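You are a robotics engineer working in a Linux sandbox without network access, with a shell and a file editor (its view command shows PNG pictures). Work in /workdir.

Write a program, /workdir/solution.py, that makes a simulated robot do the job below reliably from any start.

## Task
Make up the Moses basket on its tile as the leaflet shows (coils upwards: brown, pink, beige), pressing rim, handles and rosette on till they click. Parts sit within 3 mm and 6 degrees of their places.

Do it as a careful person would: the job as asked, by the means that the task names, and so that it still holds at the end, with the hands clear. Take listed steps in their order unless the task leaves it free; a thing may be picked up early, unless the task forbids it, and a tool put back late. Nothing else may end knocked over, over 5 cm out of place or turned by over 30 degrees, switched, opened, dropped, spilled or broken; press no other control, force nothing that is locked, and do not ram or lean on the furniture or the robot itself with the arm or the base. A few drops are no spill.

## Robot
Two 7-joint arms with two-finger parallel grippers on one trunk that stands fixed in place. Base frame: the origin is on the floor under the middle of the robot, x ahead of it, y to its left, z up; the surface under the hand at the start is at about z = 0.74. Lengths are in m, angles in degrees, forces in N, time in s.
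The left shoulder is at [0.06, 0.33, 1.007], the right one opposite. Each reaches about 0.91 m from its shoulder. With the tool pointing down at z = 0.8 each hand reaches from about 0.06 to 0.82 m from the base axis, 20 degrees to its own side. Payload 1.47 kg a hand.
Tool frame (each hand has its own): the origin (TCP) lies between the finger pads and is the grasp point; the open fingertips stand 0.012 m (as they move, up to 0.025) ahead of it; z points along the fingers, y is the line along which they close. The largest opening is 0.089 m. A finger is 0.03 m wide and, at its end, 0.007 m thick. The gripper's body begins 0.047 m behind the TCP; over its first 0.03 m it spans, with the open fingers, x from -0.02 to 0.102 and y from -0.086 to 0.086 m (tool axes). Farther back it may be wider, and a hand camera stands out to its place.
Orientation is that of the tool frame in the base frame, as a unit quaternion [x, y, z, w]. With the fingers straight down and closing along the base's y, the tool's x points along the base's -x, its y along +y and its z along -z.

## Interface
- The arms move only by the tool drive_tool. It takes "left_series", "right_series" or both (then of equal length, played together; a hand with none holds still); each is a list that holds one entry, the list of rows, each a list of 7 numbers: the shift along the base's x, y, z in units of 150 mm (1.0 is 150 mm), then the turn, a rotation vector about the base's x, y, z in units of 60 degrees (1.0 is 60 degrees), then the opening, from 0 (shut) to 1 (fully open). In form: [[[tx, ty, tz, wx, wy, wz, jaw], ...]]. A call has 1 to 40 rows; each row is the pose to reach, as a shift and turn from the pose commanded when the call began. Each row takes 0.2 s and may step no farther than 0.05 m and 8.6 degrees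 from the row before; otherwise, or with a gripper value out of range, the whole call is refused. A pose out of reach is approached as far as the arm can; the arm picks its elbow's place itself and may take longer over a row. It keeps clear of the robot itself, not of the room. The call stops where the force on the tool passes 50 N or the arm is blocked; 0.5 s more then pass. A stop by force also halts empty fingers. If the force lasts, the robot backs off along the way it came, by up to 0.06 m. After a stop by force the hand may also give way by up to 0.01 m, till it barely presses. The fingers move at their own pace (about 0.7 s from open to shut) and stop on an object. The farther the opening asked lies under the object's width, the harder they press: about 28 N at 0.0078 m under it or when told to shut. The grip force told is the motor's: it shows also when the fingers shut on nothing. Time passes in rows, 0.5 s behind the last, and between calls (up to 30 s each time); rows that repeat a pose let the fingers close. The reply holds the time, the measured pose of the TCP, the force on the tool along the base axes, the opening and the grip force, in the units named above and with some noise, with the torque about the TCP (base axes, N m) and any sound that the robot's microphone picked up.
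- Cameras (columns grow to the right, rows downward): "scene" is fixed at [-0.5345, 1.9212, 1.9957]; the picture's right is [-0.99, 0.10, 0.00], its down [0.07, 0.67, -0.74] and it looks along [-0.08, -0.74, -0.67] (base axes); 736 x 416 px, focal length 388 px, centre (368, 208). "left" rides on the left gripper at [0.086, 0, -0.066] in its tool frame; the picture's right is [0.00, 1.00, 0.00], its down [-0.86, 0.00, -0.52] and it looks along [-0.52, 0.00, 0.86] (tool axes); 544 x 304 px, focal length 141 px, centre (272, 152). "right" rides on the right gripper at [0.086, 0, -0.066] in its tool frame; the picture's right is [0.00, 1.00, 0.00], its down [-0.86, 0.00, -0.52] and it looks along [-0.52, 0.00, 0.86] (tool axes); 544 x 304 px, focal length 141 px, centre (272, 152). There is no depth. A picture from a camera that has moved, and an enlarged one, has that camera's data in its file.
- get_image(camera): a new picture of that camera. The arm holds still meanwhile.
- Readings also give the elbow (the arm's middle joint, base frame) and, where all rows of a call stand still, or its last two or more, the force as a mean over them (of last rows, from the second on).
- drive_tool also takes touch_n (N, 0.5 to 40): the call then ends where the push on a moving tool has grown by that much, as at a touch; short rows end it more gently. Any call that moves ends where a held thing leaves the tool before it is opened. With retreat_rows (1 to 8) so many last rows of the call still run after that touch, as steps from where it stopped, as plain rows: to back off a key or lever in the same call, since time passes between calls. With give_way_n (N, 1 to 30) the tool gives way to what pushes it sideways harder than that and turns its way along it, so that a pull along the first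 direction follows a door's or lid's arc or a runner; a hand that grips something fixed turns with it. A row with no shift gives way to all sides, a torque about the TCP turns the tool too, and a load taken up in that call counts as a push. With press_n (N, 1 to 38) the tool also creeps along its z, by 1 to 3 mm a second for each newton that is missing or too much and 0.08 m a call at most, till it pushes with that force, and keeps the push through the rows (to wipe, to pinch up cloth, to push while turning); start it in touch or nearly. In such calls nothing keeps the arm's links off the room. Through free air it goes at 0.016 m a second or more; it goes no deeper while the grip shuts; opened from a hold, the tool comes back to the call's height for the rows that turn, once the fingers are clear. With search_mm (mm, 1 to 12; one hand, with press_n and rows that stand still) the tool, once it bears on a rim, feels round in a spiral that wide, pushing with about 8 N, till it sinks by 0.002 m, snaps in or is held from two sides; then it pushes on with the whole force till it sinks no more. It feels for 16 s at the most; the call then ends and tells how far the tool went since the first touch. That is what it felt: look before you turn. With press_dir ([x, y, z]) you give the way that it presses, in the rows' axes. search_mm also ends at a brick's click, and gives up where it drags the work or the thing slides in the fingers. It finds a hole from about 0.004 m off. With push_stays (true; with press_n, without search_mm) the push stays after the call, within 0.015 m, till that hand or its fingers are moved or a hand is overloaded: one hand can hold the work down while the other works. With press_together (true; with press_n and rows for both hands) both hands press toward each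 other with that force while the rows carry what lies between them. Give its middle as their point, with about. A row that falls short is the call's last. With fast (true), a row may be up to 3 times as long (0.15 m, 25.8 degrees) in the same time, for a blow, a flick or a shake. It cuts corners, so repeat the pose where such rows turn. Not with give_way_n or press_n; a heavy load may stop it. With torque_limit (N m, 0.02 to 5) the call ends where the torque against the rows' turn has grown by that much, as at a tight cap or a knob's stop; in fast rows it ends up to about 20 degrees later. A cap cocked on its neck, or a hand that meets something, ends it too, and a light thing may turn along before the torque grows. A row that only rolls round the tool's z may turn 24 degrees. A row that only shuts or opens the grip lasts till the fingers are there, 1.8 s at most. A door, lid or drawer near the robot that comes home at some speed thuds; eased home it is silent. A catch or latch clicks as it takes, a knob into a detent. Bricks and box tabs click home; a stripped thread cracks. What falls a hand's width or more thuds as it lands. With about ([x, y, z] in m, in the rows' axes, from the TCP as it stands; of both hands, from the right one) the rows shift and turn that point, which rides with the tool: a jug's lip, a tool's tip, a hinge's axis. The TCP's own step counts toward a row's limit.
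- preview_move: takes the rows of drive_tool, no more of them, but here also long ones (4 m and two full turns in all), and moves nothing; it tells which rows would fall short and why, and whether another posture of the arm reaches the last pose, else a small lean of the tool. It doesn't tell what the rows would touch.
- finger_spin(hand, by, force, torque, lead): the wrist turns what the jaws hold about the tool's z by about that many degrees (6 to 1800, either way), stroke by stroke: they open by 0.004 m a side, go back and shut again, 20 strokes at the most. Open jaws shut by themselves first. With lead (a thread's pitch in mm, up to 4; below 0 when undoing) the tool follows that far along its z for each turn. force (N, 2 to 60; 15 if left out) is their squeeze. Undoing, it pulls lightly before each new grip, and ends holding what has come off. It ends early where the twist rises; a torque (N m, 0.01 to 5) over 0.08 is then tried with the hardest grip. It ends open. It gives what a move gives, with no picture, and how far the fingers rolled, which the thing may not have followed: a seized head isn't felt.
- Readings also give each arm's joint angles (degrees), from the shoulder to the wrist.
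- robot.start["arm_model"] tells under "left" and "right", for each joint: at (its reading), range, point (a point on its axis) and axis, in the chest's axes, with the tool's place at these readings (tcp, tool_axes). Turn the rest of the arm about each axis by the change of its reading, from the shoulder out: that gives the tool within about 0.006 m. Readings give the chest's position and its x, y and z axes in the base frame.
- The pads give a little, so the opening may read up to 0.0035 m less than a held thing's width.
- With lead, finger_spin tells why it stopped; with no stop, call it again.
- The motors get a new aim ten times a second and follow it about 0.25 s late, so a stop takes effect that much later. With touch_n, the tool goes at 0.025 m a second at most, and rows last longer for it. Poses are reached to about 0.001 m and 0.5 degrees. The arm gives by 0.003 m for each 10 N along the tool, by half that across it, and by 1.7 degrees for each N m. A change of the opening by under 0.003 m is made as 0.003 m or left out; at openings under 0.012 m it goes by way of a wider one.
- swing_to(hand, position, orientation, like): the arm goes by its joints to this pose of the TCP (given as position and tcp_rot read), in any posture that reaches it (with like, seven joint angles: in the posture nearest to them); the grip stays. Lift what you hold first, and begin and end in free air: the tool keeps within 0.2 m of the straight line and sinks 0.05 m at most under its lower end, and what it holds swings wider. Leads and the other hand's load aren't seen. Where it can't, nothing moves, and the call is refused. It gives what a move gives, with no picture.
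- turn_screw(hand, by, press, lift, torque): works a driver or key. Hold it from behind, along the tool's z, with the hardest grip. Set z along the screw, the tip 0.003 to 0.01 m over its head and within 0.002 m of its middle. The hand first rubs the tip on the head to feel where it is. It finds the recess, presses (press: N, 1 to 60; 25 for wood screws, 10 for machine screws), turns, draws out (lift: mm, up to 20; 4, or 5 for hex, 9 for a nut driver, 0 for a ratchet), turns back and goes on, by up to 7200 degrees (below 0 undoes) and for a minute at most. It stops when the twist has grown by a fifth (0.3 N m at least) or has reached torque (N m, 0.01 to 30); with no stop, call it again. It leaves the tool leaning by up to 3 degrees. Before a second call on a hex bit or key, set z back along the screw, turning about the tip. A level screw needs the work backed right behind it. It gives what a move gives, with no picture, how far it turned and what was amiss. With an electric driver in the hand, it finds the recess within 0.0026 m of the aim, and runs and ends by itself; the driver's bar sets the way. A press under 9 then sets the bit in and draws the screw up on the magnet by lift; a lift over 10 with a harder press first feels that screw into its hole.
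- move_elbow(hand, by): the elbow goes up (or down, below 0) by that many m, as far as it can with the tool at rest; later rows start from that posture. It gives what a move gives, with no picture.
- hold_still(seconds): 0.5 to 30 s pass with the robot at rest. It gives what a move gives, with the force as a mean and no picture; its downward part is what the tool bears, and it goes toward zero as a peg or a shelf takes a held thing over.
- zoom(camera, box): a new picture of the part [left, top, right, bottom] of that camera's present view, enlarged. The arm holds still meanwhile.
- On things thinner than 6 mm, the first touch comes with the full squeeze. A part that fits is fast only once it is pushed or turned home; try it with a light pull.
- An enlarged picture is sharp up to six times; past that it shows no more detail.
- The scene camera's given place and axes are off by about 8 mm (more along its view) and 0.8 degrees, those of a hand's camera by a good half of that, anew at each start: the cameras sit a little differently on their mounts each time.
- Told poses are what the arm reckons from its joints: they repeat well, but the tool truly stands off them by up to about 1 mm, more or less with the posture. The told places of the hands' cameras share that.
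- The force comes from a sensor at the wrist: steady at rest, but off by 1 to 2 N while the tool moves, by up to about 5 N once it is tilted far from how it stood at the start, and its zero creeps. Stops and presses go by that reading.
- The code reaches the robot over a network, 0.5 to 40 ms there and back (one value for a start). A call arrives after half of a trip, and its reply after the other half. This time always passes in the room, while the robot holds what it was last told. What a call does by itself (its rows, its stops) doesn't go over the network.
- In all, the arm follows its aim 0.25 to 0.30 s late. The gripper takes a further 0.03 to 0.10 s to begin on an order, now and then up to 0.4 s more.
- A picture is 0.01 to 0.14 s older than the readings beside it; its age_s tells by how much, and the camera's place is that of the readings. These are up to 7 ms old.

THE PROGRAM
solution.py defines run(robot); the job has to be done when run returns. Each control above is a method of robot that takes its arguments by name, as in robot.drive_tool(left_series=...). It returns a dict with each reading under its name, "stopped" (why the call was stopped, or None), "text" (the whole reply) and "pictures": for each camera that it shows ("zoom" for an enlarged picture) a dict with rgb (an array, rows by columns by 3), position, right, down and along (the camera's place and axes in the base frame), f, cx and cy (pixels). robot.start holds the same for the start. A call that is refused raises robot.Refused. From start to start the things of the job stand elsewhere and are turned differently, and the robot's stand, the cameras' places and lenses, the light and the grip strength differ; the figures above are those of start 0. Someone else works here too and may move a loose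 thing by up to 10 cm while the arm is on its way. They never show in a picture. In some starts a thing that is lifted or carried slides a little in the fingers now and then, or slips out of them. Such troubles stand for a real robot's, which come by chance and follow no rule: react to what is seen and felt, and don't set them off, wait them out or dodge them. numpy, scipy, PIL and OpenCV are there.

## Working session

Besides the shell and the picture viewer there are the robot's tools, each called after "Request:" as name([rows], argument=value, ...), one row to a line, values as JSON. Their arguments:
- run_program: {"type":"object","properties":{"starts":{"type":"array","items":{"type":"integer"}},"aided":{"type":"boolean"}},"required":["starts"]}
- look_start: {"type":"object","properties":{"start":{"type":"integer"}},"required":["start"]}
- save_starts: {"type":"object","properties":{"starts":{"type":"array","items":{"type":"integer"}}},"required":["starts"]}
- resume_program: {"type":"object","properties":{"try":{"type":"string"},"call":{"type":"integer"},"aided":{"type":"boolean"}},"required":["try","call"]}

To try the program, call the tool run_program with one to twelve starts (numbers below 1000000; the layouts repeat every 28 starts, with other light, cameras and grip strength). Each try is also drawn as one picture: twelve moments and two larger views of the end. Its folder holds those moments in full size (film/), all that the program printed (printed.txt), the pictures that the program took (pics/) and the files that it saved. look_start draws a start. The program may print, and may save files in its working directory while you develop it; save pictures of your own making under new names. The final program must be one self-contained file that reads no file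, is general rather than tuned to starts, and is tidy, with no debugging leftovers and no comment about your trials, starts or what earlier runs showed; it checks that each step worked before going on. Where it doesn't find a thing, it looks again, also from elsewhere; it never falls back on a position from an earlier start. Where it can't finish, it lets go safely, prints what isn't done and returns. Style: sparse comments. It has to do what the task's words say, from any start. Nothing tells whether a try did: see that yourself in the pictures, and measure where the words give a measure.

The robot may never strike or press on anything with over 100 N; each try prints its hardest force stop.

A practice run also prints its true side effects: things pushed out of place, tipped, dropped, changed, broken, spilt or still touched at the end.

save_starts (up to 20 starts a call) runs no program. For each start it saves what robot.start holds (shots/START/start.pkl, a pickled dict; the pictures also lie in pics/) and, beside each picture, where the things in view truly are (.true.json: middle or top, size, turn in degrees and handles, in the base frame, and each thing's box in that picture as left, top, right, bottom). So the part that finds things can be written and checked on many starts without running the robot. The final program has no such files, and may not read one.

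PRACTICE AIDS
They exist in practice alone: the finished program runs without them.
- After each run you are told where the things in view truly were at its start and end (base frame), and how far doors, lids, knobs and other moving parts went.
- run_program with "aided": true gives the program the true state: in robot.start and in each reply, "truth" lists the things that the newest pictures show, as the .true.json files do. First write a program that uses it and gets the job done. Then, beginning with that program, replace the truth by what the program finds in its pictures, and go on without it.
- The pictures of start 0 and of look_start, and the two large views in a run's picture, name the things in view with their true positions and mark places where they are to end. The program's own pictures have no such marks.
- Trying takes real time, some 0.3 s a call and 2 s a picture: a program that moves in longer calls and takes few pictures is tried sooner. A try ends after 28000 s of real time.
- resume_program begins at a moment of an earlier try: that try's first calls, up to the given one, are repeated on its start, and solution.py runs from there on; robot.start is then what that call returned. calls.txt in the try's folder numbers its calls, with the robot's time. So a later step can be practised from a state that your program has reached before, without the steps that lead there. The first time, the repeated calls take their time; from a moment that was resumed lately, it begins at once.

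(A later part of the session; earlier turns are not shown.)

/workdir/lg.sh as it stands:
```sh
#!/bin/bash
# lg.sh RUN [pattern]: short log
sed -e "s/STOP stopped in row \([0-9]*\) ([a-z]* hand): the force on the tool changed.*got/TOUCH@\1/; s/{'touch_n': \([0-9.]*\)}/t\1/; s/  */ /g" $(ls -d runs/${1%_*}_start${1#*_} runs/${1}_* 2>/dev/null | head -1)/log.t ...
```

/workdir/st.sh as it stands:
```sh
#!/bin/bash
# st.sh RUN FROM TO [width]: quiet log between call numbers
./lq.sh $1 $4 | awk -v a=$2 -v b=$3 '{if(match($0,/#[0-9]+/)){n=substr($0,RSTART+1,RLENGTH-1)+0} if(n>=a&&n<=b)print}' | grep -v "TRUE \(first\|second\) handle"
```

Request:
run_program(starts=[7,19,20,21,22,23,24,26,27,1,3,6], aided=true)

```text
start 7: the program ran to its end; ended at 3615 s after 1565 calls; force stops 0; side effects: none; picture: runs/033_start7/film.png
truly, at the start (base frame, m): hessian lining middle [0.534, 0.272, 0.769], turned -74.0 degrees; brown twine coil middle [0.462, -0.227, 0.751], turned 180.0 degrees; pink twine coil middle [0.625, 0.195, 0.753], turned -90.0 degrees; beige twine coil middle [0.678, -0.204, 0.753], turned 70.0 degrees; oval mattress middle [0.72, 0.185, 0.758], turned 141.0 degrees; tiny pillow middle [0.664, 0.299, 0.754], turned -134.0 degrees; gingham quilt middle [0.757, -0.063, 0.753], turned -156.0 degrees; gingham hood middle [0.576, -0.284, 0.765], turned -25.0 degrees; pinned rim middle [0.701, 0.071, 0.756], turned 45.0 degrees; twine handle middle [0.364, 0.119, 0.743], turned 25.0 degrees; twine handle middle [0.47, -0.31, 0.749], turned 177.0 degrees; small marble tile middle [0.55, 0.02, 0.756], turned -90.0 degrees; green project board middle [0.635, 0.02, 0.747], turned -90.0 degrees
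truly, at the end (base frame, m): hessian lining middle [0.549, 0.02, 0.778], turned 90.0 degrees; brown twine coil middle [0.55, 0.02, 0.768], turned 89.0 degrees; pink twine coil middle [0.55, 0.02, 0.777], turned 89.0 degrees; beige twine coil middle [0.55, 0.021, 0.786], turned 89.0 degrees; oval mattress middle [0.55, 0.02, 0.773], turned -91.0 degrees; gingham hood middle [0.55, 0.058, 0.815], turned -91.0 degrees; pinned rim middle [0.549, 0.02, 0.798], turned -91.0 degrees; twine handle middle [0.575, 0.02, 0.813], turned 89.0 degrees; twine handle middle [0.523, 0.02, 0.813], turned 89.0 degrees; ribbon rosette middle [0.566, 0.143, 0.755], turned -111.0 degrees
Not done: rosette - the rosette lay where it could not be gripped

start 19: the program ran to its end; ended at 1299 s after 799 calls; force stops 0; side effects: none; picture: runs/033_start19/film.png
truly, at the start (base frame, m): hessian lining middle [0.466, 0.233, 0.767], turned -100.0 degrees; brown twine coil middle [0.381, -0.138, 0.744], turned -69.0 degrees; pink twine coil middle [0.625, 0.045, 0.753], turned -90.0 degrees; beige twine coil middle [0.576, -0.288, 0.753], turned -15.0 degrees; oval mattress middle [0.748, 0.023, 0.758], turned 132.0 degrees; tiny pillow middle [0.734, 0.184, 0.754], turned -154.0 degrees; gingham quilt middle [0.674, -0.319, 0.753], turned -61.0 degrees; gingham hood middle [0.607, -0.492, 0.765], turned 132.0 degrees; pinned rim middle [0.754, -0.177, 0.756], turned -88.0 degrees; twine handle middle [0.316, -0.031, 0.743], turned -31.0 degrees; twine handle middle [0.314, -0.402, 0.743], turned -27.0 degrees; small marble tile middle [0.55, -0.13, 0.756], turned -90.0 degrees; green project board middle [0.635, -0.13, 0.747], turned -90.0 degrees
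truly, at the end (base frame, m): hessian lining middle [0.55, -0.129, 0.778], turned 90.0 degrees; brown twine coil middle [0.55, -0.128, 0.768], turned 90.0 degrees; pink twine coil middle [0.55, -0.129, 0.777], turned 90.0 degrees; beige twine coil middle [0.55, -0.129, 0.786], turned 90.0 degrees; oval mattress middle [0.549, -0.128, 0.773], turned -90.0 degrees; tiny pillow middle [0.549, -0.102, 0.788], turned -90.0 degrees; gingham quilt middle [0.549, -0.138, 0.787], turned 90.0 degrees; gingham hood middle [0.55, -0.091, 0.815], turned -90.0 degrees; pinned rim middle [0.55, -0.129, 0.798], turned -90.0 degrees; twine handle middle [0.524, -0.129, 0.813], turned 90.0 degrees; twine handle middle [0.576, -0.129, 0.813], turned 89.0 degrees; ribbon rosette middle [0.55, -0.178, 0.805], turned 32.0 degrees

start 20: the program ran to its end; ended at 1678 s after 1075 calls; force stops 0; side effects: none; picture: runs/033_start20/film.png
truly, at the start (base frame, m): hessian lining middle [0.436, 0.005, 0.764], turned -180.0 degrees; brown twine coil middle [0.455, -0.319, 0.751], turned -24.0 degrees; pink twine coil middle [0.625, 0.045, 0.753], turned -90.0 degrees; beige twine coil middle [0.62, -0.305, 0.753], turned -90.0 degrees; oval mattress middle [0.703, 0.074, 0.758], turned 94.0 degrees; tiny pillow middle [0.719, 0.176, 0.754], turned -131.0 degrees; gingham quilt middle [0.752, -0.037, 0.753], turned 86.0 degrees; gingham hood middle [0.755, -0.362, 0.765], turned -158.0 degrees; pinned rim middle [0.7, -0.175, 0.756], turned -78.0 degrees; twine handle middle [0.55, 0.185, 0.752], turned -68.0 degrees; twine handle middle [0.421, -0.142, 0.743], turned 6.0 degrees; ribbon rosette middle [0.628, 0.213, 0.755], turned -23.0 degrees; small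 marble tile middle [0.55, -0.13, 0.756], turned -90.0 degrees; green project board middle [0.635, -0.13, 0.747], turned -90.0 degrees
truly, at the end (base frame, m): hessian lining middle [0.551, -0.131, 0.778], turned 91.0 degrees; brown twine coil middle [0.551, -0.13, 0.768], turned 92.0 degrees; pink twine coil middle [0.551, -0.131, 0.777], turned -89.0 degrees; beige twine coil middle [0.551, -0.13, 0.786], turned -88.0 degrees; oval mattress middle [0.551, -0.132, 0.773], turned -89.0 degrees; tiny pillow middle [0.55, -0.104, 0.788], turned 92.0 degrees; gingham quilt middle [0.552, -0.141, 0.787], turned -89.0 degrees; gingham hood middle [0.55, -0.093, 0.815], turned -89.0 degrees; pinned rim middle [0.551, -0.131, 0.798], turned -89.0 degrees; twine handle middle [0.577, -0.13, 0.813], turned 91.0 degrees; twine handle middle [0.525, -0.131, 0.813], turned -88.0 degrees; ribbon rosette middle [0.552, -0.18, 0.805], turned -2.0 degrees

start 21: the program ran to its end; ended at 3466 s after 2004 calls; force stops 0; side effects: none; picture: runs/033_start21/film.png
truly, at the start (base frame, m): hessian lining middle [0.471, 0.215, 0.768], turned -20.0 degrees; brown twine coil middle [0.499, -0.157, 0.753], turned 13.0 degrees; pink twine coil middle [0.653, 0.168, 0.753], turned -91.0 degrees; beige twine coil middle [0.716, -0.217, 0.753], turned -139.0 degrees; oval mattress middle [0.717, 0.067, 0.758], turned -167.0 degrees; tiny pillow middle [0.73, 0.295, 0.754], turned -139.0 degrees; gingham quilt middle [0.758, -0.019, 0.753], turned 68.0 degrees; gingham hood middle [0.656, -0.347, 0.765], turned -63.0 degrees; pinned rim middle [0.67, -0.03, 0.756], turned -90.0 degrees; twine handle middle [0.399, -0.008, 0.743], turned -48.0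 degrees; twine handle middle [0.517, -0.285, 0.752], turned 48.0 degrees; small marble tile middle [0.55, -0.03, 0.756], turned -90.0 degrees; green project board middle [0.635, -0.03, 0.747], turned -90.0 degrees
truly, at the end (base frame, m): hessian lining middle [0.551, -0.03, 0.778], turned -90.0 degrees; brown twine coil middle [0.551, -0.029, 0.768], turned -90.0 degrees; pink twine coil middle [0.551, -0.029, 0.777], turned -91.0 degrees; beige twine coil middle [0.551, -0.03, 0.786], turned 90.0 degrees; oval mattress middle [0.552, -0.029, 0.773], turned 90.0 degrees; tiny pillow middle [0.551, -0.001, 0.788], turned 92.0 degrees; gingham quilt middle [0.552, -0.038, 0.787], turned -90.0 degrees; gingham hood middle [0.551, 0.008, 0.815], turned -90.0 degrees; pinned rim middle [0.551, -0.03, 0.798], turned -90.0 degrees; twine handle middle [0.577, -0.029, 0.813], turned 90.0 degrees; twine handle middle [0.531, -0.021, 0.8], turned 93.0 degrees
Not done: second handle, rosette - the second handle was not found

start 22: the program ran to its end; ended at 1684 s after 1027 calls; force stops 0; side effects: none; picture: runs/033_start22/film.png
truly, at the start (base frame, m): hessian lining middle [0.381, 0.031, 0.759], turned 61.0 degrees; brown twine coil middle [0.435, -0.187, 0.744], turned -98.0 degrees; pink twine coil middle [0.625, 0.156, 0.753], turned 114.0 degrees; beige twine coil middle [0.628, -0.241, 0.753], turned 179.0 degrees; oval mattress middle [0.729, 0.176, 0.758], turned -56.0 degrees; tiny pillow middle [0.719, 0.297, 0.754], turned -3.0 degrees; gingham quilt middle [0.694, -0.122, 0.753], turned -95.0 degrees; gingham hood middle [0.594, -0.391, 0.765], turned 147.0 degrees; pinned rim middle [0.717, -0.012, 0.756],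 turned -177.0 degrees; twine handle middle [0.358, 0.167, 0.743], turned 138.0 degrees; twine handle middle [0.496, -0.306, 0.752], turned -124.0 degrees; small marble tile middle [0.55, -0.03, 0.756], turned -90.0 degrees; green project board middle [0.635, -0.03, 0.747], turned -90.0 degrees
truly, at the end (base frame, m): hessian lining middle [0.551, -0.029, 0.778], turned -90.0 degrees; brown twine coil middle [0.551, -0.029, 0.768], turned 90.0 degrees; pink twine coil middle [0.55, -0.028, 0.777], turned -90.0 degrees; beige twine coil middle [0.551, -0.029, 0.786], turned 90.0 degrees; oval mattress middle [0.552, -0.027, 0.773], turned 92.0 degrees; tiny pillow middle [0.552, -0.001, 0.788], turned -91.0 degrees; gingham quilt middle [0.551, -0.038, 0.787], turned 89.0 degrees; gingham hood middle [0.551, 0.009, 0.815], turned -90.0 degrees; pinned rim middle [0.551, -0.029, 0.798], turned -90.0 degrees; twine handle middle [0.525, -0.029, 0.813], turned -90.0 degrees; twine handle middle [0.577, -0.029, 0.813], turned 91.0 degrees; ribbon rosette middle [0.551, -0.078, 0.805], turned 33.0 degrees

start 23: the program ran to its end; ended at 1613 s after 954 calls; force stops 0; side effects: none; picture: runs/033_start23/film.png
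truly, at the start (base frame, m): hessian lining middle [0.487, 0.089, 0.768], turned 97.0 degrees; brown twine coil middle [0.45, -0.285, 0.75], turned 161.0 degrees; pink twine coil middle [0.624, 0.059, 0.753], turned -6.0 degrees; beige twine coil middle [0.622, -0.32, 0.753], turned -111.0 degrees; oval mattress middle [0.725, 0.017, 0.758], turned 94.0 degrees; tiny pillow middle [0.724, 0.19, 0.754], turned -115.0 degrees; gingham quilt middle [0.656, -0.224, 0.753], turned 27.0 degrees; gingham hood middle [0.584, -0.452, 0.765], turned -177.0 degrees; pinned rim middle [0.709, -0.115, 0.756], turned -151.0 degrees; twine handle middle [0.457, 0.176, 0.743], turned -81.0 degrees; twine handle middle [0.357, -0.281, 0.743], turned -13.0 degrees; small marble tile middle [0.55, -0.13, 0.756], turned -90.0 degrees; green project board middle [0.635, -0.13, 0.747], turned -90.0 degrees
truly, at the end (base frame, m): hessian lining middle [0.55, -0.13, 0.778], turned -89.0 degrees; brown twine coil middle [0.55, -0.13, 0.768], turned -90.0 degrees; pink twine coil middle [0.55, -0.131, 0.777], turned -90.0 degrees; beige twine coil middle [0.55, -0.13, 0.786], turned 90.0 degrees; oval mattress middle [0.551, -0.131, 0.773], turned -89.0 degrees; tiny pillow middle [0.551, -0.102, 0.788], turned 91.0 degrees; gingham quilt middle [0.551, -0.14, 0.787], turned -90.0 degrees; gingham hood middle [0.55, -0.092, 0.815], turned -90.0 degrees; pinned rim middle [0.55, -0.13, 0.798], turned -90.0 degrees; twine handle middle [0.524, -0.13, 0.813], turned 90.0 degrees; twine handle middle [0.576, -0.13, 0.813], turned 91.0 degrees; ribbon rosette middle [0.55, -0.179, 0.805], turned -27.0 degrees

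start 24: the program ran to its end; ended at 2241 s after 1076 calls; force stops 0; side effects: none; picture: runs/033_start24/film.png
truly, at the start (base frame, m): hessian lining middle [0.495, 0.079, 0.768], turned 75.0 degrees; brown twine coil middle [0.465, -0.402, 0.751], turned -72.0 degrees; pink twine coil middle [0.625, 0.045, 0.753], turned -90.0 degrees; beige twine coil middle [0.631, -0.313, 0.753], turned -75.0 degrees; oval mattress middle [0.717, 0.012, 0.758], turned 133.0 degrees; tiny pillow middle [0.778, 0.1, 0.754], turned 13.0 degrees; gingham quilt middle [0.75, -0.303, 0.753], turned -27.0 degrees; gingham hood middle [0.579, -0.427, 0.765], turned 86.0 degrees; pinned rim middle [0.702, -0.162, 0.756], turned 100.0 degrees; twine handle middle [0.527, 0.256, 0.752], turned 163.0 degrees; twine handle middle [0.478, -0.491, 0.751], turned 161.0 degrees; small marble tile middle [0.55, -0.13, 0.756], turned -90.0 degrees; green project board middle [0.635, -0.13, 0.747], turned -90.0 degrees
truly, at the end (base frame, m): hessian lining middle [0.55, -0.129, 0.778], turned -90.0 degrees; brown twine coil middle [0.549, -0.128, 0.768], turned -90.0 degrees; pink twine coil middle [0.55, -0.128, 0.777], turned 90.0 degrees; beige twine coil middle [0.55, -0.129, 0.786], turned 90.0 degrees; oval mattress middle [0.548, -0.129, 0.773], turned -89.0 degrees; tiny pillow middle [0.549, -0.102, 0.788], turned 90.0 degrees; gingham quilt middle [0.549, -0.138, 0.787], turned 89.0 degrees; gingham hood middle [0.55, -0.091, 0.815], turned -90.0 degrees; pinned rim middle [0.55, -0.129, 0.798], turned -90.0 degrees; twine handle middle [0.576, -0.129, 0.813], turned 91.0 degrees; twine handle middle [0.339, -0.466, 0.743], turned 90.0 degrees
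Not done: second handle, rosette - the right arm did not get where it should

start 26: the program ran to its end; ended at 2223 s after 1236 calls; force stops 0; side effects: none; picture: runs/033_start26/film.png
truly, at the start (base frame, m): hessian lining middle [0.344, -0.003, 0.759], turned -84.0 degrees; brown twine coil middle [0.491, -0.426, 0.753], turned 100.0 degrees; pink twine coil middle [0.598, 0.036, 0.753], turned 129.0 degrees; beige twine coil middle [0.62, -0.305, 0.753], turned -90.0 degrees; oval mattress middle [0.744, -0.067, 0.758], turned 66.0 degrees; tiny pillow middle [0.735, 0.165, 0.754], turned 79.0 degrees; gingham quilt middle [0.716, -0.267, 0.753], turned -163.0 degrees; gingham hood middle [0.681, -0.468, 0.765], turned 120.0 degrees; pinned rim middle [0.691, -0.16, 0.756], turned 172.0 degrees; twine handle middle [0.497, 0.155, 0.752], turned 111.0 degrees; twine handle middle [0.396, -0.232, 0.743], turned 122.0 degrees; small marble tile middle [0.55, -0.13, 0.756], turned -90.0 degrees; green project board middle [0.635, -0.13, 0.747], turned -90.0 degrees
truly, at the end (base frame, m): hessian lining middle [0.56, -0.276, 0.768], turned 90.0 degrees; brown twine coil middle [0.56, -0.276, 0.758], turned -90.0 degrees; pink twine coil middle [0.56, -0.276, 0.767], turned -90.0 degrees; beige twine coil middle [0.55, -0.13, 0.763], turned -90.0 degrees; oval mattress middle [0.744, -0.067, 0.758], turned 66.0 degrees; gingham quilt middle [0.716, -0.267, 0.753], turned -163.0 degrees; gingham hood middle [0.681, -0.468, 0.765], turned 120.0 degrees; pinned rim middle [0.691, -0.16, 0.756], turned 172.0 degrees; twine handle middle [0.497, 0.155, 0.752], turned 111.0 degrees; twine handle middle [0.396, -0.232, 0.743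], turned 122.0 degrees
Not done: beige coil, rim, mattress, quilt, pillow, hood, first handle, second handle, rosette - the beige coil was not found

start 27: the program ran to its end; ended at 1854 s after 1003 calls; force stops 0; side effects: none; picture: runs/033_start27/film.png
truly, at the start (base frame, m): hessian lining middle [0.484, 0.117, 0.768], turned -35.0 degrees; brown twine coil middle [0.361, -0.314, 0.744], turned -109.0 degrees; pink twine coil middle [0.636, 0.121, 0.753], turned 105.0 degrees; beige twine coil middle [0.659, -0.19, 0.753], turned 153.0 degrees; oval mattress middle [0.719, 0.092, 0.758], turned 97.0 degrees; tiny pillow middle [0.58, 0.228, 0.754], turned 112.0 degrees; gingham quilt middle [0.758, -0.086, 0.753], turned 130.0 degrees; gingham hood middle [0.63, -0.291, 0.765], turned -131.0 degrees; pinned rim middle [0.67, -0.03, 0.756], turned -90.0 degrees; twine handle middle [0.412, 0.216, 0.743], turned 145.0 degrees; twine handle middle [0.335, -0.122, 0.743], turned 11.0 degrees; small marble tile middle [0.55, -0.03, 0.756], turned -90.0 degrees; green project board middle [0.635, -0.03, 0.747], turned -90.0 degrees
truly, at the end (base frame, m): hessian lining middle [0.55, -0.029, 0.778], turned -90.0 degrees; brown twine coil middle [0.55, -0.029, 0.768], turned 90.0 degrees; pink twine coil middle [0.55, -0.028, 0.777], turned -90.0 degrees; beige twine coil middle [0.55, -0.028, 0.786], turned -90.0 degrees; oval mattress middle [0.55, -0.028, 0.773], turned -90.0 degrees; tiny pillow middle [0.55, -0.001, 0.788], turned -89.0 degrees; gingham quilt middle [0.55, -0.038, 0.787], turned -90.0 degrees; gingham hood middle [0.55, 0.009, 0.815], turned -90.0 degrees; pinned rim middle [0.55, -0.029, 0.798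], turned -90.0 degrees; twine handle middle [0.524, -0.029, 0.813], turned 91.0 degrees; twine handle middle [0.576, -0.029, 0.813], turned -90.0 degrees; ribbon rosette middle [0.55, -0.078, 0.805], turned -117.0 degrees

start 1: the program ran to its end; ended at 1842 s after 1094 calls; force stops 0; side effects: none; picture: runs/033_start1/film.png
truly, at the start (base frame, m): hessian lining middle [0.574, 0.068, 0.768], turned 14.0 degrees; brown twine coil middle [0.42, -0.262, 0.744], turned 97.0 degrees; pink twine coil middle [0.675, 0.045, 0.753], turned -90.0 degrees; beige twine coil middle [0.67, -0.305, 0.753], turned -90.0 degrees; oval mattress middle [0.794, 0.093, 0.758], turned 127.0 degrees; tiny pillow middle [0.63, 0.159, 0.754], turned 149.0 degrees; gingham quilt middle [0.8, -0.159, 0.753], turned 61.0 degrees; gingham hood middle [0.731, -0.374, 0.765], turned -15.0 degrees; pinned rim middle [0.739, -0.077, 0.756], turned -164.0 degrees; twine handle middle [0.596, 0.013, 0.752], turned -173.0 degrees; twine handle middle [0.56, -0.385, 0.752], turned -147.0 degrees; small marble tile middle [0.6, -0.13, 0.756], turned -90.0 degrees; green project board middle [0.685, -0.13, 0.747], turned -90.0 degrees
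truly, at the end (base frame, m): hessian lining middle [0.6, -0.13, 0.778], turned -91.0 degrees; brown twine coil middle [0.6, -0.131, 0.768], turned -91.0 degrees; pink twine coil middle [0.6, -0.13, 0.777], turned 89.0 degrees; beige twine coil middle [0.601, -0.13, 0.786], turned -92.0 degrees; oval mattress middle [0.601, -0.129, 0.773], turned -90.0 degrees; tiny pillow middle [0.6, -0.104, 0.788], turned 89.0 degrees; gingham quilt middle [0.601, -0.138, 0.787], turned -91.0 degrees; gingham hood middle [0.601, -0.092, 0.815], turned -91.0 degrees; pinned rim middle [0.6, -0.13, 0.798], turned -91.0 degrees; twine handle middle [0.626, -0.131, 0.813], turned 89.0 degrees; twine handle middle [0.574, -0.13, 0.813], turned -92.0 degrees; ribbon rosette middle [0.599, -0.179, 0.805], turned -19.0 degrees

start 3: the program ran to its end; ended at 1263 s after 783 calls; force stops 0; side effects: none; picture: runs/033_start3/film.png
truly, at the start (base frame, m): hessian lining middle [0.45, 0.221, 0.765], turned -114.0 degrees; brown twine coil middle [0.495, -0.238, 0.753], turned 19.0 degrees; pink twine coil middle [0.671, 0.073, 0.753], turned 2.0 degrees; beige twine coil middle [0.62, -0.205, 0.753], turned -90.0 degrees; oval mattress middle [0.755, -0.049, 0.758], turned -88.0 degrees; tiny pillow middle [0.604, 0.224, 0.754], turned -135.0 degrees; gingham quilt middle [0.721, -0.139, 0.753], turned -175.0 degrees; gingham hood middle [0.675, -0.328, 0.765], turned -116.0 degrees; pinned rim middle [0.67, -0.03, 0.756], turned -90.0 degrees; twine handle middle [0.415, -0.007, 0.743], turned 108.0 degrees; twine handle middle [0.556, -0.328, 0.752], turned 100.0 degrees; small marble tile middle [0.55, -0.03, 0.756], turned -90.0 degrees
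truly, at the end (base frame, m): hessian lining middle [0.55, -0.029, 0.778], turned 90.0 degrees; brown twine coil middle [0.55, -0.029, 0.768], turned -91.0 degrees; pink twine coil middle [0.551, -0.029, 0.777], turned -90.0 degrees; beige twine coil middle [0.551, -0.03, 0.786], turned 90.0 degrees; oval mattress middle [0.55, -0.029, 0.773], turned 90.0 degrees; tiny pillow middle [0.55, -0.001, 0.788], turned 91.0 degrees; gingham quilt middle [0.55, -0.037, 0.787], turned 90.0 degrees; gingham hood middle [0.55, 0.009, 0.815], turned -90.0 degrees; pinned rim middle [0.55, -0.029, 0.798], turned -90.0 degrees; twine handle middle [0.524, -0.029, 0.813], turned 91.0 degrees; twine handle middle [0.576, -0.029, 0.813], turned 89.0 degrees; ribbon rosette middle [0.551, -0.078, 0.805], turned -88.0 degrees

start 6: the program ran to its end; ended at 4334 s after 2197 calls; force stops 0; side effects: none; picture: runs/033_start6/film.png
truly, at the start (base frame, m): hessian lining middle [0.504, 0.338, 0.766], turned -8.0 degrees; brown twine coil middle [0.496, -0.188, 0.75], turned -162.0 degrees; pink twine coil middle [0.756, 0.243, 0.753], turned -45.0 degrees; beige twine coil middle [0.674, -0.133, 0.753], turned 77.0 degrees; oval mattress middle [0.611, 0.209, 0.758], turned 89.0 degrees; tiny pillow middle [0.663, 0.369, 0.754], turned 160.0 degrees; gingham quilt middle [0.765, -0.179, 0.753], turned 56.0 degrees; gingham hood middle [0.715, -0.349, 0.765], turned 168.0 degrees; pinned rim middle [0.754, 0.031, 0.756], turned -94.0 degrees; twine handle middle [0.605, 0.291, 0.752], turned 104.0 degrees; twine handle middle [0.577, -0.182, 0.752], turned 124.0 degrees; small marble tile middle [0.6, 0.02, 0.756], turned -90.0 degrees; green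 project board middle [0.685, 0.02, 0.747], turned -90.0 degrees
truly, at the end (base frame, m): hessian lining middle [0.618, 0.02, 0.778], turned -89.0 degrees; brown twine coil middle [0.618, 0.02, 0.768], turned 90.0 degrees; pink twine coil middle [0.618, 0.02, 0.777], turned 91.0 degrees; beige twine coil middle [0.618, 0.02, 0.786], turned -89.0 degrees; oval mattress middle [0.618, 0.019, 0.773], turned -90.0 degrees; tiny pillow middle [0.617, 0.047, 0.788], turned -90.0 degrees; gingham quilt middle [0.618, 0.01, 0.787], turned -90.0 degrees; gingham hood middle [0.618, 0.058, 0.815], turned -90.0 degrees; pinned rim middle [0.618, 0.02, 0.798], turned -90.0 degrees; twine handle middle [0.644, 0.02, 0.813], turned 91.0 degrees; twine handle middle [0.16, -0.051, 0.049], turned -60.0 degrees; ribbon rosette middle [0.753, 0.378, 0.755], turned -143.0 degrees
Not done: second handle, rosette - the second handle was not found
```

```bash
cd /workdir; cat lq.sh; sed -n '/DROP rosette/,$p' runs/033_start7/log.txt | grep "DROP\|TROUBLE\|HUNT\| plan \|put_back\|lay_down\|push" | head -24 | cut -c1-150
```

```text
#!/bin/bash
# lq.sh RUN: log without the uneventful moves
./lg.sh $1 $2 | grep -v "drive . [0-9]* \(t[0-9.]* \)\?\[.*F \[ *-\?0\.[0-9]* *-\?0\.[0-9]* *-\?0\.[0-9]* *\] op [0-9.]*/[0-9.]* *$" | grep -v "^ *File\|^ *~\|^ *\^\|hold_"
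  NOTE DROP rosette (672.9 203.3 854.1 y-23.7 t0.3)
  NOTE TROUBLE the rosette slipped out
  HUNT rosette (613.5 226.6 754.1 y-78.0 t83.3) [607.99 225.01 754.72] true [608. 226. 755. -74.  90.]
   plan rosette (613.5 226.6 754.1 y-78.0 t83.3) ('left', 'pitch', 30, 'width 12.0', False)
  lay_down left #774
  put_back left #775
  HUNT rosette (613.5 203.5 759.8 y56.6 t178.1) [613.57 203.69 754.08] true [614. 204. 755.  37. 180.]
   plan rosette (613.5 203.5 759.8 y56.6 t178.1) ('left', 'pitch', 30, 'width 12.0', False)
   plan rosette (612.6 204.3 760.0 y56.1 t178.6) ('left', 'pitch', 30, 'width 12.0', False)
  lay_down left #818
  put_back left #819
  HUNT rosette (621.1 203.7 753.6 y-30.0 t86.2) [619.3  198.26 754.02] true [620. 199. 755. -16.  85.]
   plan rosette (621.1 203.7 753.6 y-30.0 t86.2) None
  push rosette #846
  NOTE TROUBLE the rosette lay where it could not be gripped
  HUNT rosette (606.6 204.6 754.2 y-0.7 t90.0) [606.51 198.89 754.16] true [607. 199. 755.  -1.  90.]
   plan rosette (606.6 204.6 754.2 y-0.7 t90.0) ('left', 'pitch', 22, 'width 12.0', False)
  lay_down left #886
  put_back left #887
  HUNT rosette (594.4 208.3 753.7 y-97.4 t80.8) [588.8  209.07 754.64] true [ 589.  209.  755. -110.   85.]
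   plan rosette (594.4 208.3 753.7 y-97.4 t80.8) ('right', 'pitch', 22, 'width 12.0', False)
  lay_down right #929
  put_back right #930
  HUNT rosette (594.0 198.8 753.4 y-122.0 t77.7) [590.82 203.41 754.63] true [591. 204. 755.  35.  85.]
```

```bash
cd /workdir && grep -h "DROP \|TROUBLE\|HUNT\|put_back\|push\|tamp\|coax\|find_basket" runs/033_start26/log.txt | head -30 | cut -c1-150; echo; grep -h "DROP \|TROUBLE\|HUNT\|put_back\|push\|tamp\|coax\|find_basket\|NO ROUTE" runs/033_start24/log.txt | head -30 | cut -c1-150
```

```text
  NOTE DROP beige coil (568.2 -218.8 813.2 y82.5 t0.5)
  NOTE TROUBLE the beige coil slipped out
  HUNT beige coil (583.9 -248.1 756.1 y-90.3 t6.0) [ 583.85 -248.57  760.11] true [ 584. -247.  759.  -90.    6.]
  NOTE TROUBLE the basket has moved
  find_basket #243
  NOTE TROUBLE the beige coil is not where it was
  HUNT beige coil (561.3 -277.8 772.8 y-89.3 t0.6) [ 561.35 -277.77  776.83] true [ 561. -277.  776.  -89.    0.]
  NOTE TROUBLE the beige coil is not on its seat
  HUNT beige coil False False true [ 550. -130.  763.  -90.    0.]
  HUNT beige coil False False true [ 550. -130.  763.  -90.    0.]
  NOTE TROUBLE the beige coil was not found
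  HUNT beige coil False False true [ 550. -130.  763.  -90.    0.]
  NOTE TROUBLE the beige coil was not found
  HUNT beige coil False False true [ 550. -130.  763.  -90.    0.]
  NOTE TROUBLE the beige coil was not found
  HUNT beige coil False False true [ 550. -130.  763.  -90.    0.]
  NOTE TROUBLE the beige coil was not found
  HUNT beige coil (550.7 -131.2 763.6 y-89.1 t6.9) [ 550.24 -131.1   767.59] true [ 550. -130.  763.  -90.    0.]
  push beige coil #532
  NOTE TROUBLE the beige coil lay where it could not be gripped
  HUNT beige coil False False true [ 550. -130.  763.  -90.    0.]
  HUNT beige coil False False true [ 550. -130.  763.  -90.    0.]
  NOTE TROUBLE the beige coil was not found
  HUNT beige coil False False true [ 550. -130.  763.  -90.    0.]
  NOTE TROUBLE the beige coil was not found
  HUNT beige coil False False true [ 550. -130.  763.  -90.    0.]
  NOTE TROUBLE the beige coil was not found
  HUNT beige coil False False true [ 550. -130.  763.  -90.    0.]
  NOTE TROUBLE the beige coil was not found
  HUNT beige coil False False true [ 550. -130.  763.  -90.    0.]

  NOTE TROUBLE the brown coil has moved
  HUNT brown coil (418.1 -374.1 740.8 y-72.7 t0.4) [ 418.12 -374.06  744.85] true [ 419. -375.  744.  -73.    0.]
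  NOTE DROP pillow (679.7 60.9 764.2 y-0.2 t0.3)
  NOTE TROUBLE the pillow slipped out
  HUNT pillow (726.3 80.7 749.9 y-171.6 t2.7) [726.32  80.93 754.85] true [727.  80. 754.   7.   0.]
  NOTE DROP hood (554.9 -165.9 822.3 y-90.1 t4.3)
  NOTE TROUBLE the hood slipped out
  HUNT hood False False true [ 562. -225.  765.  -91.    4.]
  HUNT hood (561.3 -234.7 749.2 y-90.7 t2.0) [ 561.63 -223.94  765.13] true [ 562. -225.  765.  -91.    4.]
  push second handle #583
  NOTE TROUBLE the second handle lay where it could not be gripped
  HUNT second handle (458.5 -503.4 745.4 y-15.4 t98.0) [ 462.13 -490.23  743.5 ] true [ 463. -490.  743.  165.   97.]
  push second handle #610
  NOTE TROUBLE the second handle lay where it could not be gripped
  HUNT second handle (455.0 -521.7 745.2 y-17.2 t98.0) [ 458.99 -508.68  743.27] true [ 460. -509.  743.  163.   97.]
  push second handle #637
  NOTE TROUBLE the second handle lay where it could not be gripped
  HUNT second handle (424.6 -483.1 745.5 y-58.0 t98.5) [ 436.2  -475.89  743.47] true [ 438. -476.  743.  122.   97.]
  push second handle #664
  NOTE TROUBLE the second handle lay where it could not be gripped
  HUNT second handle (398.6 -477.6 745.7 y-66.6 t98.6) [ 411.13 -472.17  743.63] true [ 413. -473.  743.  113.   97.]
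  push second handle #691
  NOTE TROUBLE the second handle lay where it could not be gripped
  HUNT second handle (370.6 -471.0 745.4 y-77.6 t98.2) [ 383.9  -468.09  743.44] true [ 385. -469.  743.  102.   97.]
  push second handle #718
  NOTE TROUBLE the second handle lay where it could not be gripped
  HUNT second handle (344.7 -465.2 745.4 y-90.8 t98.2) [ 358.34 -465.37  743.44] true [ 360. -466.  743.   89.   97.]
  push second handle #745
  NOTE TROUBLE the second handle lay where it could not be gripped
  NOTE TROUBLE the right arm did not get where it should
```

```bash
cd /workdir && ./st.sh 033_26 215 330 175 | grep -v "fit[0-9]" | head -70; ./st.sh 033_24 745 790 175 | head -24
```

```text
 #219 370.6s drive r 10 t2.0 [ 550.9 -131.5 820. ] F [-0.3 0. 0.3] op 57.1/7.4 TOUCH@5 
 NOTE short 16.1 of 16.6 off [0.42 0.39] | true [ 1. 0. 14.1] y0 t1
 TRUE hessian lining [ 550. -130. 783. 90. 0.]
 TRUE brown twine coil [ 551. -130. 773. -90. 0.]
 TRUE pink twine coil [ 551. -129. 782. -90. 0.]
 TRUE hessian lining [ 550. -129. 785. 90. 0.]
 TRUE brown twine coil [ 551. -128. 775. -90. 0.]
 TRUE pink twine coil [ 551. -128. 784. -90. 0.]
 held off by [-0.68 -0.54 -1.68] [-1.57 0.07 0.02]
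 TRUE hessian lining [ 550. -127. 783. 90. 0.]
 TRUE brown twine coil [ 550. -126. 773. -90. 0.]
 TRUE pink twine coil [ 550. -126. 782. -90. 0.]
 #225 375.9s drive r 4 [ 550.2 -128.6 824.2] F [-1.7 -0.5 4.7] op 57.1/8.6 
 #226 377.0s drive r 10 t2.0 [ 550.3 -128.1 824.3] F [-0.2 0. 0.5] op 57.1/8.4 TOUCH@3 
 NOTE short 20.9 of 16.6 off [-0.95 -0.04] | true [ 0. 0. 18.1] y0 t1
 TRUE hessian lining [ 550. -126. 788. 90. 1.]
 TRUE brown twine coil [ 550. -126. 778. -90. 1.]
 TRUE pink twine coil [ 550. -126. 787. -90. 1.]
 TRUE hessian lining [ 550. -128. 790. 90. 1.]
 TRUE brown twine coil [ 551. -128. 780. -90. 1.]
 TRUE pink twine coil [ 550. -127. 789. -89. 1.]
 held off by [-2.35 -1.16 2.66] [-1.27 3. 1.7 ]
 TRUE hessian lining [ 549. -125. 788. 93. 3.]
 TRUE brown twine coil [ 550. -124. 778. -87. 3.]
 TRUE pink twine coil [ 549. -125. 787. -87. 3.]
 TRUE hessian lining [ 549. -124. 785. 93. 3.]
 TRUE brown twine coil [ 550. -123. 775. -87. 3.]
 TRUE pink twine coil [ 549. -123. 784. -87. 3.]
 TRUE hessian lining [ 550. -125. 783. 93. 1.]
 TRUE brown twine coil [ 550. -125. 773. -87. 1.]
 TRUE pink twine coil [ 549. -124. 782. -86. 1.]
 #233 383.7s drive r 10 t2.0 [ 549.7 -128.4 824.1] F [0.2 0.1 0.1] op 57.1/8.4 TOUCH@4 
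 NOTE short 16.5 of 16.6 off [-0.86 0.15] | true [ 0. 0. 18.1] y0 t3
 TRUE hessian lining [ 549. -124. 788. 93. 3.]
 TRUE brown twine coil [ 549. -123. 778. -87. 3.]
 TRUE pink twine coil [ 549. -123. 787. -87. 3.]
 TRUE hessian lining [ 549. -125. 790. 93. 3.]
 TRUE brown twine coil [ 549. -124. 780. -87. 3.]
 TRUE pink twine coil [ 549. -124. 789. -87. 3.]
 held off by [-2.37 -1.53 2.75] [-1.28 2.46 2.56]
 NOTE TROUBLE the basket has moved
== step beige coil #237
 lay_down right #237
 held off by [-0.98 -0.8 -0.93] [-1.77 -0.24 0.42]
 TRUE hessian lining [ 562. -277. 768. 90. 0.]
 TRUE brown twine coil [ 563. -276. 759. -90. 0.]
 TRUE pink twine coil [ 563. -276. 768. -90. 1.]
 #239 390.1s drive r 11 [ 561.7 -280.1 790.2] F [1. 1.9 7.6] op 57.1/6.7 
 TRUE brown twine coil [ 561. -277. 759. -90. 0.]
 TRUE pink twine coil [ 561. -276. 768. -90. 0.]
 #240 391.4s drive r 18 t2 [ 560.7 -281.2 789.9] F [-0.1 0.3 -0.2] op 57.1/6.5 TOUCH@4 
 TRUE beige twine coil [ 561. -277. 776. -89. 0.]
 find_basket #243
 take beige coil #251
 plan beige coil (560.0 -280.0 749.4 y-90.0 t0.0) ('right', 'pitch', 0.0, 'width 57.1', True)
 NOTE TROUBLE the beige coil is not where it was
== step beige coil #254
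 hunt beige coil [ 560. -280. 753.41] #254
 HUNT beige coil (561.3 -277.8 772.8 y-89.3 t0.6) [ 561.35 -277.77 776.83] true [ 561. -277. 776. -89. 0.]
 take beige coil #266
 plan beige coil (561.3 -277.8 772.8 y-89.3 t0.6) ('right', 'pitch', 0.0, 'width 57.1', True)
 NOTE reach 0.1 left 25.4
 held off by [-0.13 -0.15 0.06] [-0.32 -0.53 0.12]
 fit_on right #277
 held off by [-0.01 -0.12 -0.67] [-0.28 -0.43 -0.06]
 held off by [ 0.11 -0.15 -0.88] [-0.4 -0.39 -0.11]
 NOTE short 0.3 of 16.6 off [ 0.38 -0.11] | true [-146. -10. -1.9] y0 t1
 TRUE beige twine coil [ 550. -130. 763. -90. 0.]
 NOTE seated beige coil [-2.04 0.68 0. ] [-0. -0. 2.41] 0.10218978102189781 0.19003115264797507 | true [-146. -10. -23.] y0 t0
 NOTE TROUBLE the beige coil is not on its seat
 take second handle #745
 plan second handle (344.7 -465.2 745.4 y-90.8 t98.2) None
 push second handle #745
 #750 1440.7s drive r 19 t6 [ 356.4 -465.5 766.7] F [-0.5 0.5 1.1] op 0.0/23.1 TOUCH@12 
 NOTE TROUBLE the second handle lay where it could not be gripped
== step second handle #751
 hunt second handle [ 308.34 -465.37 743.44] #751
 #755 1450.3s drive r 15 [ 264.8 -490.6 874.7] F [-0.5 1.4 -0.1] op 88.8/0.0 
 #757 1455.6s drive r 23 [ 308.1 -488.1 854.6] F [-0.9 1.2 0. ] op 88.8/0.2 
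 fit445 trace (181.2 -421.0 752.3 y133.1 t104.4) d [-0.25 -0.35 0.92] [-0.7 3.1 2.15] q 0.07
 fit446 trace (176.0 -420.2 753.1 y108.1 t92.5) d [-0.59 -0.69 -1.27] [-3.89 2.75 5.93] q 0.07
 fit447 trace (182.8 -417.5 743.3 y-151.5 t88.4) d [ 0.03 -2.75 2.79] [-7.39 6.14 1.57] q 0.06
 fit448 trace (193.0 -408.1 745.8 y-105.0 t93.4) d [-0.19 -0.33 2.01] [-2.05 -0.66 0.09] q 0.04
 fit449 trace (169.8 -411.4 746.5 y109.8 t99.4) d [-0.77 -0.36 0.2 ] [ 3.11 -0.75 4.87] q 0.07
 fit450 trace (181.4 -416.0 745.5 y139.6 t92.4) d [ 0.11 -1.02 1.25] [-5.03 -1.98 3.76] q 0.08
 fit451 trace (323.8 -465.0 744.6 y88.8 t97.7) d [-1.44 -1.62 0.86] [-0.26 0.67 -0.69] q 0.66
 fit452 trace (323.7 -464.9 744.5 y88.5 t97.4) d [-0.17 -1.91 -0.34] [-0.64 0.4 -0.51] q 0.67
 fit453 trace (323.7 -465.0 744.5 y88.7 t97.4) d [ 1.35 -1.86 -0.1 ] [-0.6 -8.31 0.61] q 0.67
 fit454 trace (323.7 -465.1 744.7 y89.2 t98.0) d [ 3.15 -1.49 0.95] [ 0.02 -4.83 0.26] q 0.67
 fit455 trace (323.7 -465.1 744.6 y89.1 t97.8) d [ 3.21 -1.63 0.5 ] [-0.19 -4.94 0.15] q 0.67
 #767 1485.1s drive r 15 [ 293.7 -490.2 804.9] F [-0.2 1.4 0.2] op 88.8/0.0 
 #769 1486.6s drive r 23 [ 298.7 -486.9 804.9] F [-0.2 0.8 0.4] op 88.8/0.0 ["right hand out of reach, approached as far as the arm can: row 4 (row 4: the arm would meet the r
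 #770 1487.6s drive r 21 [ 298.7 -486.9 804.9] F [-0.2 0.9 0.4] op 88.8/0.1 ["right hand out of reach, approached as far as the arm can: row 2 (row 2: the arm would meet the r
 NOTE TROUBLE the right arm did not get where it should
```

```bash
cd /workdir && awk '/HUNT beige coil \(583/{f=1} f{print} /#221 /{if(f)exit}' runs/033_start26/log.txt | grep -v "fit[0-9]* trace" | cut -c1-170; grep -h "NOTE short" runs/03[13]_*/log.txt | grep -v "of [456]\.[0-9]" | awk '{for(i=1;i<=NF;i++)if($i=="of"){e=$(i+1);s=$(i-1)}; if(s>e-1.3 && e>5 && e<36)print}' | cut -c1-100 | head -30
```

```text
  HUNT beige coil (583.9 -248.1 756.1 y-90.3 t6.0) [ 583.85 -248.57  760.11] true [ 584. -247.  759.  -90.    6.]
  take beige coil #201
   plan beige coil (583.9 -248.1 756.1 y-90.3 t6.0) ('right', 'pitch', 0.0, 'width 57.1', True)
     #202 352.2s drive r 10  [ 582.9 -250.9  868.6] F [-0.3  0.  -0.1] op 88.7/0.0  
     #204 354.1s drive r 5  [ 583.6 -253.   797.9] F [-0.3  0.2  0. ] op 68.9/0.0  
     #206 355.1s drive r 1  [ 583.7 -252.4  791.4] F [-0.1  0.2  0.1] op 68.9/0.0  
     #207 357.1s drive r 7 {'touch_n': 5} [ 582.8 -251.5  778.1] F [-0.4  0.1  0.3] op 68.9/0.1  
  NOTE reach -0.4 left 6.3
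     #208 358.3s drive r 2  [ 583.1 -251.5  778.5] F [-0.3  0.3  0.1] op 58.8/0.0  
     #209 359.3s drive r 2  [ 583.1 -251.5  778.5] F [-0.5  0.1  0.3] op 57.1/5.8  
   fit094 gauge (583.4 -247.4 755.4 y-90.3 t6.9) d [-0.71 -0.1   0.34] [-0.74  0.72 -0.06] q 0.85
   fit095 gauge (583.4 -248.2 756.3 y-90.7 t6.4) d [ 0.7  -0.01  0.92] [-0.76 -0.61 -0.39] q 0.94
   held off by [-0.88 -0.54 -1.16] [-1.6  -0.14  0.03]
     #211 360.8s drive r 4 {'touch_n': 5} [ 583.8 -251.3  793.8] F [-0.2  0.2  0. ] op 57.1/5.7  
     #212 362.2s drive r 4  [ 583.7 -251.1  808.6] F [-0.1  0.2 -0.1] op 57.1/4.9  
  fit_on right #212
     #213 364.6s drive r 9  [ 549.3 -132.4  834.9] F [-0.5  0.2  0.1] op 57.1/5.3  
     #214 366.0s drive r 4  [ 549.5 -132.4  827.3] F [-0.2  0.   0.1] op 57.1/5.5  
   fit096 gauge (550.1 -131.6 804.6 y-90.1 t0.4) d [-0.05  0.04  0.07] [0.06 0.24 0.08] q 0.93
   fit097 gauge (550.1 -131.6 804.6 y-90.1 t0.4) d [-0. -0. -0.] [ 0.05 -0.01  0.03] q 0.93
   held off by [-0.84 -0.56 -1.23] [-1.54 -0.38 -0.05]
   fit098 drift (551.1 -130.3 773.3 y-90.0 t0.0) d [-0.18  0.51 -0.  ] [ 0.   -0.   -0.08] q 0.91
     #217 367.6s drive r 4  [ 549.8 -131.8  825.3] F [-0.3  0.1  0.1] op 57.1/5.3  
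     #218 369.0s drive r 4  [ 551.1 -131.6  822.4] F [-0.4  0.1  0.1] op 57.1/5.9  
     #219 370.6s drive r 10 {'touch_n': 2.0} [ 550.9 -131.5  820. ] F [-0.3  0.   0.3] op 57.1/7.4 STOP stopped in row 5 (right hand): the force on the tool changed by as
  NOTE short 16.1 of 16.6 off [0.42 0.39] | true [ 1.   0.  14.1] y0 t1
   TRUE hessian lining [ 550. -130.  783.   90.    0.]
   TRUE brown twine coil [ 551. -130.  773.  -90.    0.]
   TRUE pink twine coil [ 551. -129.  782.  -90.    0.]
     #220 371.7s drive r 3  [ 550.5 -131.6  824.8] F [-0.2  0.  -0.4] op 57.1/7.9  
   TRUE hessian lining [ 550. -129.  785.   90.    0.]
   TRUE brown twine coil [ 551. -128.  775.  -90.    0.]
   TRUE pink twine coil [ 551. -128.  784.  -90.    0.]
     #221 372.9s drive r 3  [ 550.8 -130.4  826.7] F [-0.1  0.1 -0.2] op 57.1/8.4  
  NOTE short 16.1 of 16.6 off [-0.55 -0.07] | true [-2.   0.  16.1] y-1 t0
  NOTE short 21.2 of 15.9 off [0.22 0.47] | true [-0.3  0.2 21.1] y-2 t0
  NOTE short 19.2 of 15.9 off [-0.48 -0.82] | true [-0.3  0.5 19.4] y-1 t5
  NOTE short 20.4 of 15.9 off [0.1  0.19] | true [-1.3  1.  20.1] y0 t0
  NOTE short 20.6 of 15.9 off [-0.19 -0.57] | true [-1.3 -2.  20.4] y0 t4
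  NOTE short 20.9 of 15.9 off [ 0.15 -0.53] | true [ 0.7 -1.  21.1] y-1 t1
  NOTE short 19.9 of 15.9 off [-0.06 -0.26] | true [ 1.7  0.  20.4] y0 t5
  NOTE short 20.8 of 15.9 off [-0.12 -0.27] | true [-1.3  0.  21.1] y2 t0
  NOTE short 20.1 of 15.9 off [ 0.9  -0.43] | true [ 0.7 -1.  19.4] y3 t5
  NOTE short 21.5 of 15.9 off [ 0.75 -0.27] | true [ 0.7  1.  22.1] y-1 t1
  NOTE short 18.8 of 15.9 off [-0.17  0.42] | true [-0.3  1.  18.4] y-3 t3
  NOTE short 21.3 of 15.9 off [ 0.55 -0.05] | true [ 0.7  1.  21.1] y0 t0
  NOTE short 20.0 of 15.9 off [-0.56 -0.45] | true [ 0.7  0.  20.4] y0 t3
  NOTE short 20.6 of 15.9 off [-0.38  0.02] | true [-1.3  1.  21.1] y0 t1
  NOTE short 20.2 of 15.9 off [0.19 0.1 ] | true [-0.3  0.  19.4] y1 t8
  NOTE short 21.1 of 15.9 off [ 0.17 -0.32] | true [ 0.7 -1.  21.1] y1 t0
  NOTE short 20.5 of 15.9 off [ 0.16 -0.02] | true [ 0.7  0.  19.4] y1 t5
  NOTE short 20.9 of 15.9 off [-0.59 -0.37] | true [-1.3 -1.  21.1] y0 t1
  NOTE short 20.2 of 15.9 off [-0.47  0.53] | true [-1.3  0.5 20.4] y0 t5
  NOTE short 20.7 of 15.9 off [-0.22 -0.04] | true [ 0.7  0.  21.1] y0 t1
  NOTE short 20.1 of 15.9 off [ 0.37 -0.26] | true [ 1.7  0.  19.4] y0 t5
  NOTE short 21.3 of 15.9 off [ 0.15 -0.1 ] | true [-0.3 -0.8 22.1] y0 t0
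  NOTE short 20.2 of 15.9 off [-0.18 -0.62] | true [-0.3 -0.5 19.4] y1 t5
  NOTE short 20.8 of 15.9 off [-0.17 -0.21] | true [ 0.7  0.  21.1] y1 t0
  NOTE short 19.7 of 15.9 off [-0.26  0.35] | true [ 0.7  0.  19.4] y1 t4
  NOTE short 20.9 of 15.9 off [-0.15 -0.41] | true [ 1.7 -1.2 21.1] y-1 t0
  NOTE short 20.2 of 15.9 off [-0.2  -0.55] | true [ 0.7 -0.5 19.4] y-1 t4
  NOTE short 20.7 of 15.9 off [ 0.32 -0.19] | true [-0.3 -0.2 20.1] y-1 t1
  NOTE short 20.1 of 15.9 off [-0.76 -0.11] | true [-0.3  0.5 20.4] y-1 t5
  NOTE short 20.8 of 15.9 off [0.04 0.04] | true [ 0.7  1.  21.1] y0 t0
```

```bash
cd /workdir && grep -h "NOTE short" runs/029_*/log.txt runs/03[13]_*/log.txt | grep "of 5\.8" | cut -c8-90 | sort -k2 -n | awk '{print}' | tail -12; echo; sed -n '/DROP second handle/,$p' runs/033_start21/log.txt | grep "DROP\|TROUBLE\|HUNT\| plan \|put_back\|lay_down\|push" | head -12 | cut -c1-150; echo; grep "DROP\|TROUBLE\|HUNT\| plan \|put_back\|lay_down\|push" runs/033_start6/log.txt | sed -n '/DROP hood/,$p' | head -50 | cut -c1-150
```

```text
short 4.8 of 5.8 off [-0.71  0.1 ] | true [0. 0. 5.] y0 t1
short 4.9 of 5.8 off [-0.24 -0.19] | true [1. 1. 5.] y-2 t6
short 5.2 of 5.8 off [-0.18 -0.  ] | true [1. 2. 4.] y1 t4
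short 5.5 of 5.8 off [ 0.77 -0.19] | true [3. 0. 5.] y1 t2
short 5.8 of 5.8 off [ 0.77 -0.27] | true [1. 1. 6.] y1 t1
short 5.8 of 5.8 off [0.58 0.41] | true [2. 0. 6.] y0 t2
short 6.6 of 5.8 off [0.04 0.91] | true [2. 1. 7.] y2 t1
short 6.6 of 5.8 off [0.43 0.53] | true [-1.  1.  7.] y0 t1
short 6.7 of 5.8 off [-0.99  1.11] | true [-1.  3.  6.] y-1 t3
short 6.9 of 5.8 off [0.57 0.15] | true [1. 0. 8.] y-1 t2
short 7.4 of 5.8 off [ 0.06 -0.1 ] | true [-1.  1.  6.] y0 t2
short 7.4 of 5.8 off [0.45 0.66] | true [1. 2. 7.] y1 t1


  NOTE DROP hood (690.1 -294.3 764.2 y150.2 t4.3)
  NOTE TROUBLE the hood slipped out
  HUNT hood (691.8 -308.3 750.1 y154.7 t3.4) [ 701.87 -313.07  765.73] true [ 703. -313.  765.  154.    4.]
   plan hood (691.8 -308.3 750.1 y154.7 t3.4) ('right', 'pitch', 0.0, 'width 55.0', True)
   plan first handle (591.3 286.8 754.5 y103.0 t98.0) ('left', 'pitch', 0, 'width 28.2', False)
  lay_down left #697
   plan first handle (588.2 253.2 754.5 y120.0 t98.0) ('left', 'pitch', 0.0, 'width 28.2', True)
   plan second handle (565.4 -190.5 754.5 y127.0 t98.0) ('right', 'pitch', 0.0, 'width 28.2', True)
  NOTE DROP second handle (431.7 18.5 792.5 y-18.2 t42.8)
  NOTE TROUBLE the second handle slipped out
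  HUNT second handle (859.9 128.8 748.6 y159.9 t99.6) [863.19 141.98 746.29] true [375.  11. 743.  -4.  97.]
   plan second handle (859.9 128.8 748.6 y159.9 t99.6) None
  push second handle #819
  NOTE TROUBLE the second handle lay where it could not be gripped
  HUNT second handle False False true [375.  11. 743.  -4.  97.]
  HUNT second handle (373.8 -3.6 744.7 y-4.3 t96.9) [374.77  10.05 743.06] true [375.  11. 743.  -4.  97.]
   plan second handle (373.8 -3.6 744.7 y-4.3 t96.9) None
  push second handle #887
  NOTE TROUBLE the second handle lay where it could not be gripped
  HUNT second handle (327.4 -2.3 744.6 y-17.3 t97.1) [331.42  10.79 742.86] true [332.  12. 743. -17.  97.]
   plan second handle (327.4 -2.3 744.6 y-17.3 t97.1) None
  push second handle #918
  NOTE TROUBLE the second handle lay where it could not be gripped
  HUNT second handle (281.9 -3.7 743.7 y-17.7 t95.6) [285.99   9.41 742.33] true [287.  11. 743. -17.  97.]
   plan second handle (281.9 -3.7 743.7 y-17.7 t95.6) None
  push second handle #949
  NOTE TROUBLE the second handle lay where it could not be gripped
  HUNT second handle False False true [160. -51.  49. -60.  97.]
  HUNT second handle False False true [160. -51.  49. -60.  97.]
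  NOTE TROUBLE the second handle was not found
  HUNT second handle False False true [160. -51.  49. -60.  97.]
  HUNT second handle False False true [160. -51.  49. -60.  97.]
  NOTE TROUBLE the second handle was not found
  HUNT second handle False False true [160. -51.  49. -60.  97.]
  HUNT second handle False False true [160. -51.  49. -60.  97.]
  HUNT second handle False False true [160. -51.  49. -60.  97.]
  NOTE TROUBLE the second handle was not found
  HUNT second handle False False true [160. -51.  49. -60.  97.]
  HUNT second handle False False true [160. -51.  49. -60.  97.]
  HUNT second handle False False true [160. -51.  49. -60.  97.]
  NOTE TROUBLE the second handle was not found
  HUNT second handle False False true [160. -51.  49. -60.  97.]
  HUNT second handle False False true [160. -51.  49. -60.  97.]
  HUNT second handle False False true [160. -51.  49. -60.  97.]
  NOTE TROUBLE the second handle was not found
  HUNT second handle False False true [160. -51.  49. -60.  97.]
  HUNT second handle False False true [160. -51.  49. -60.  97.]
  NOTE TROUBLE the second handle was not found
  HUNT second handle False False true [160. -51.  49. -60.  97.]
  HUNT second handle False False true [160. -51.  49. -60.  97.]
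```

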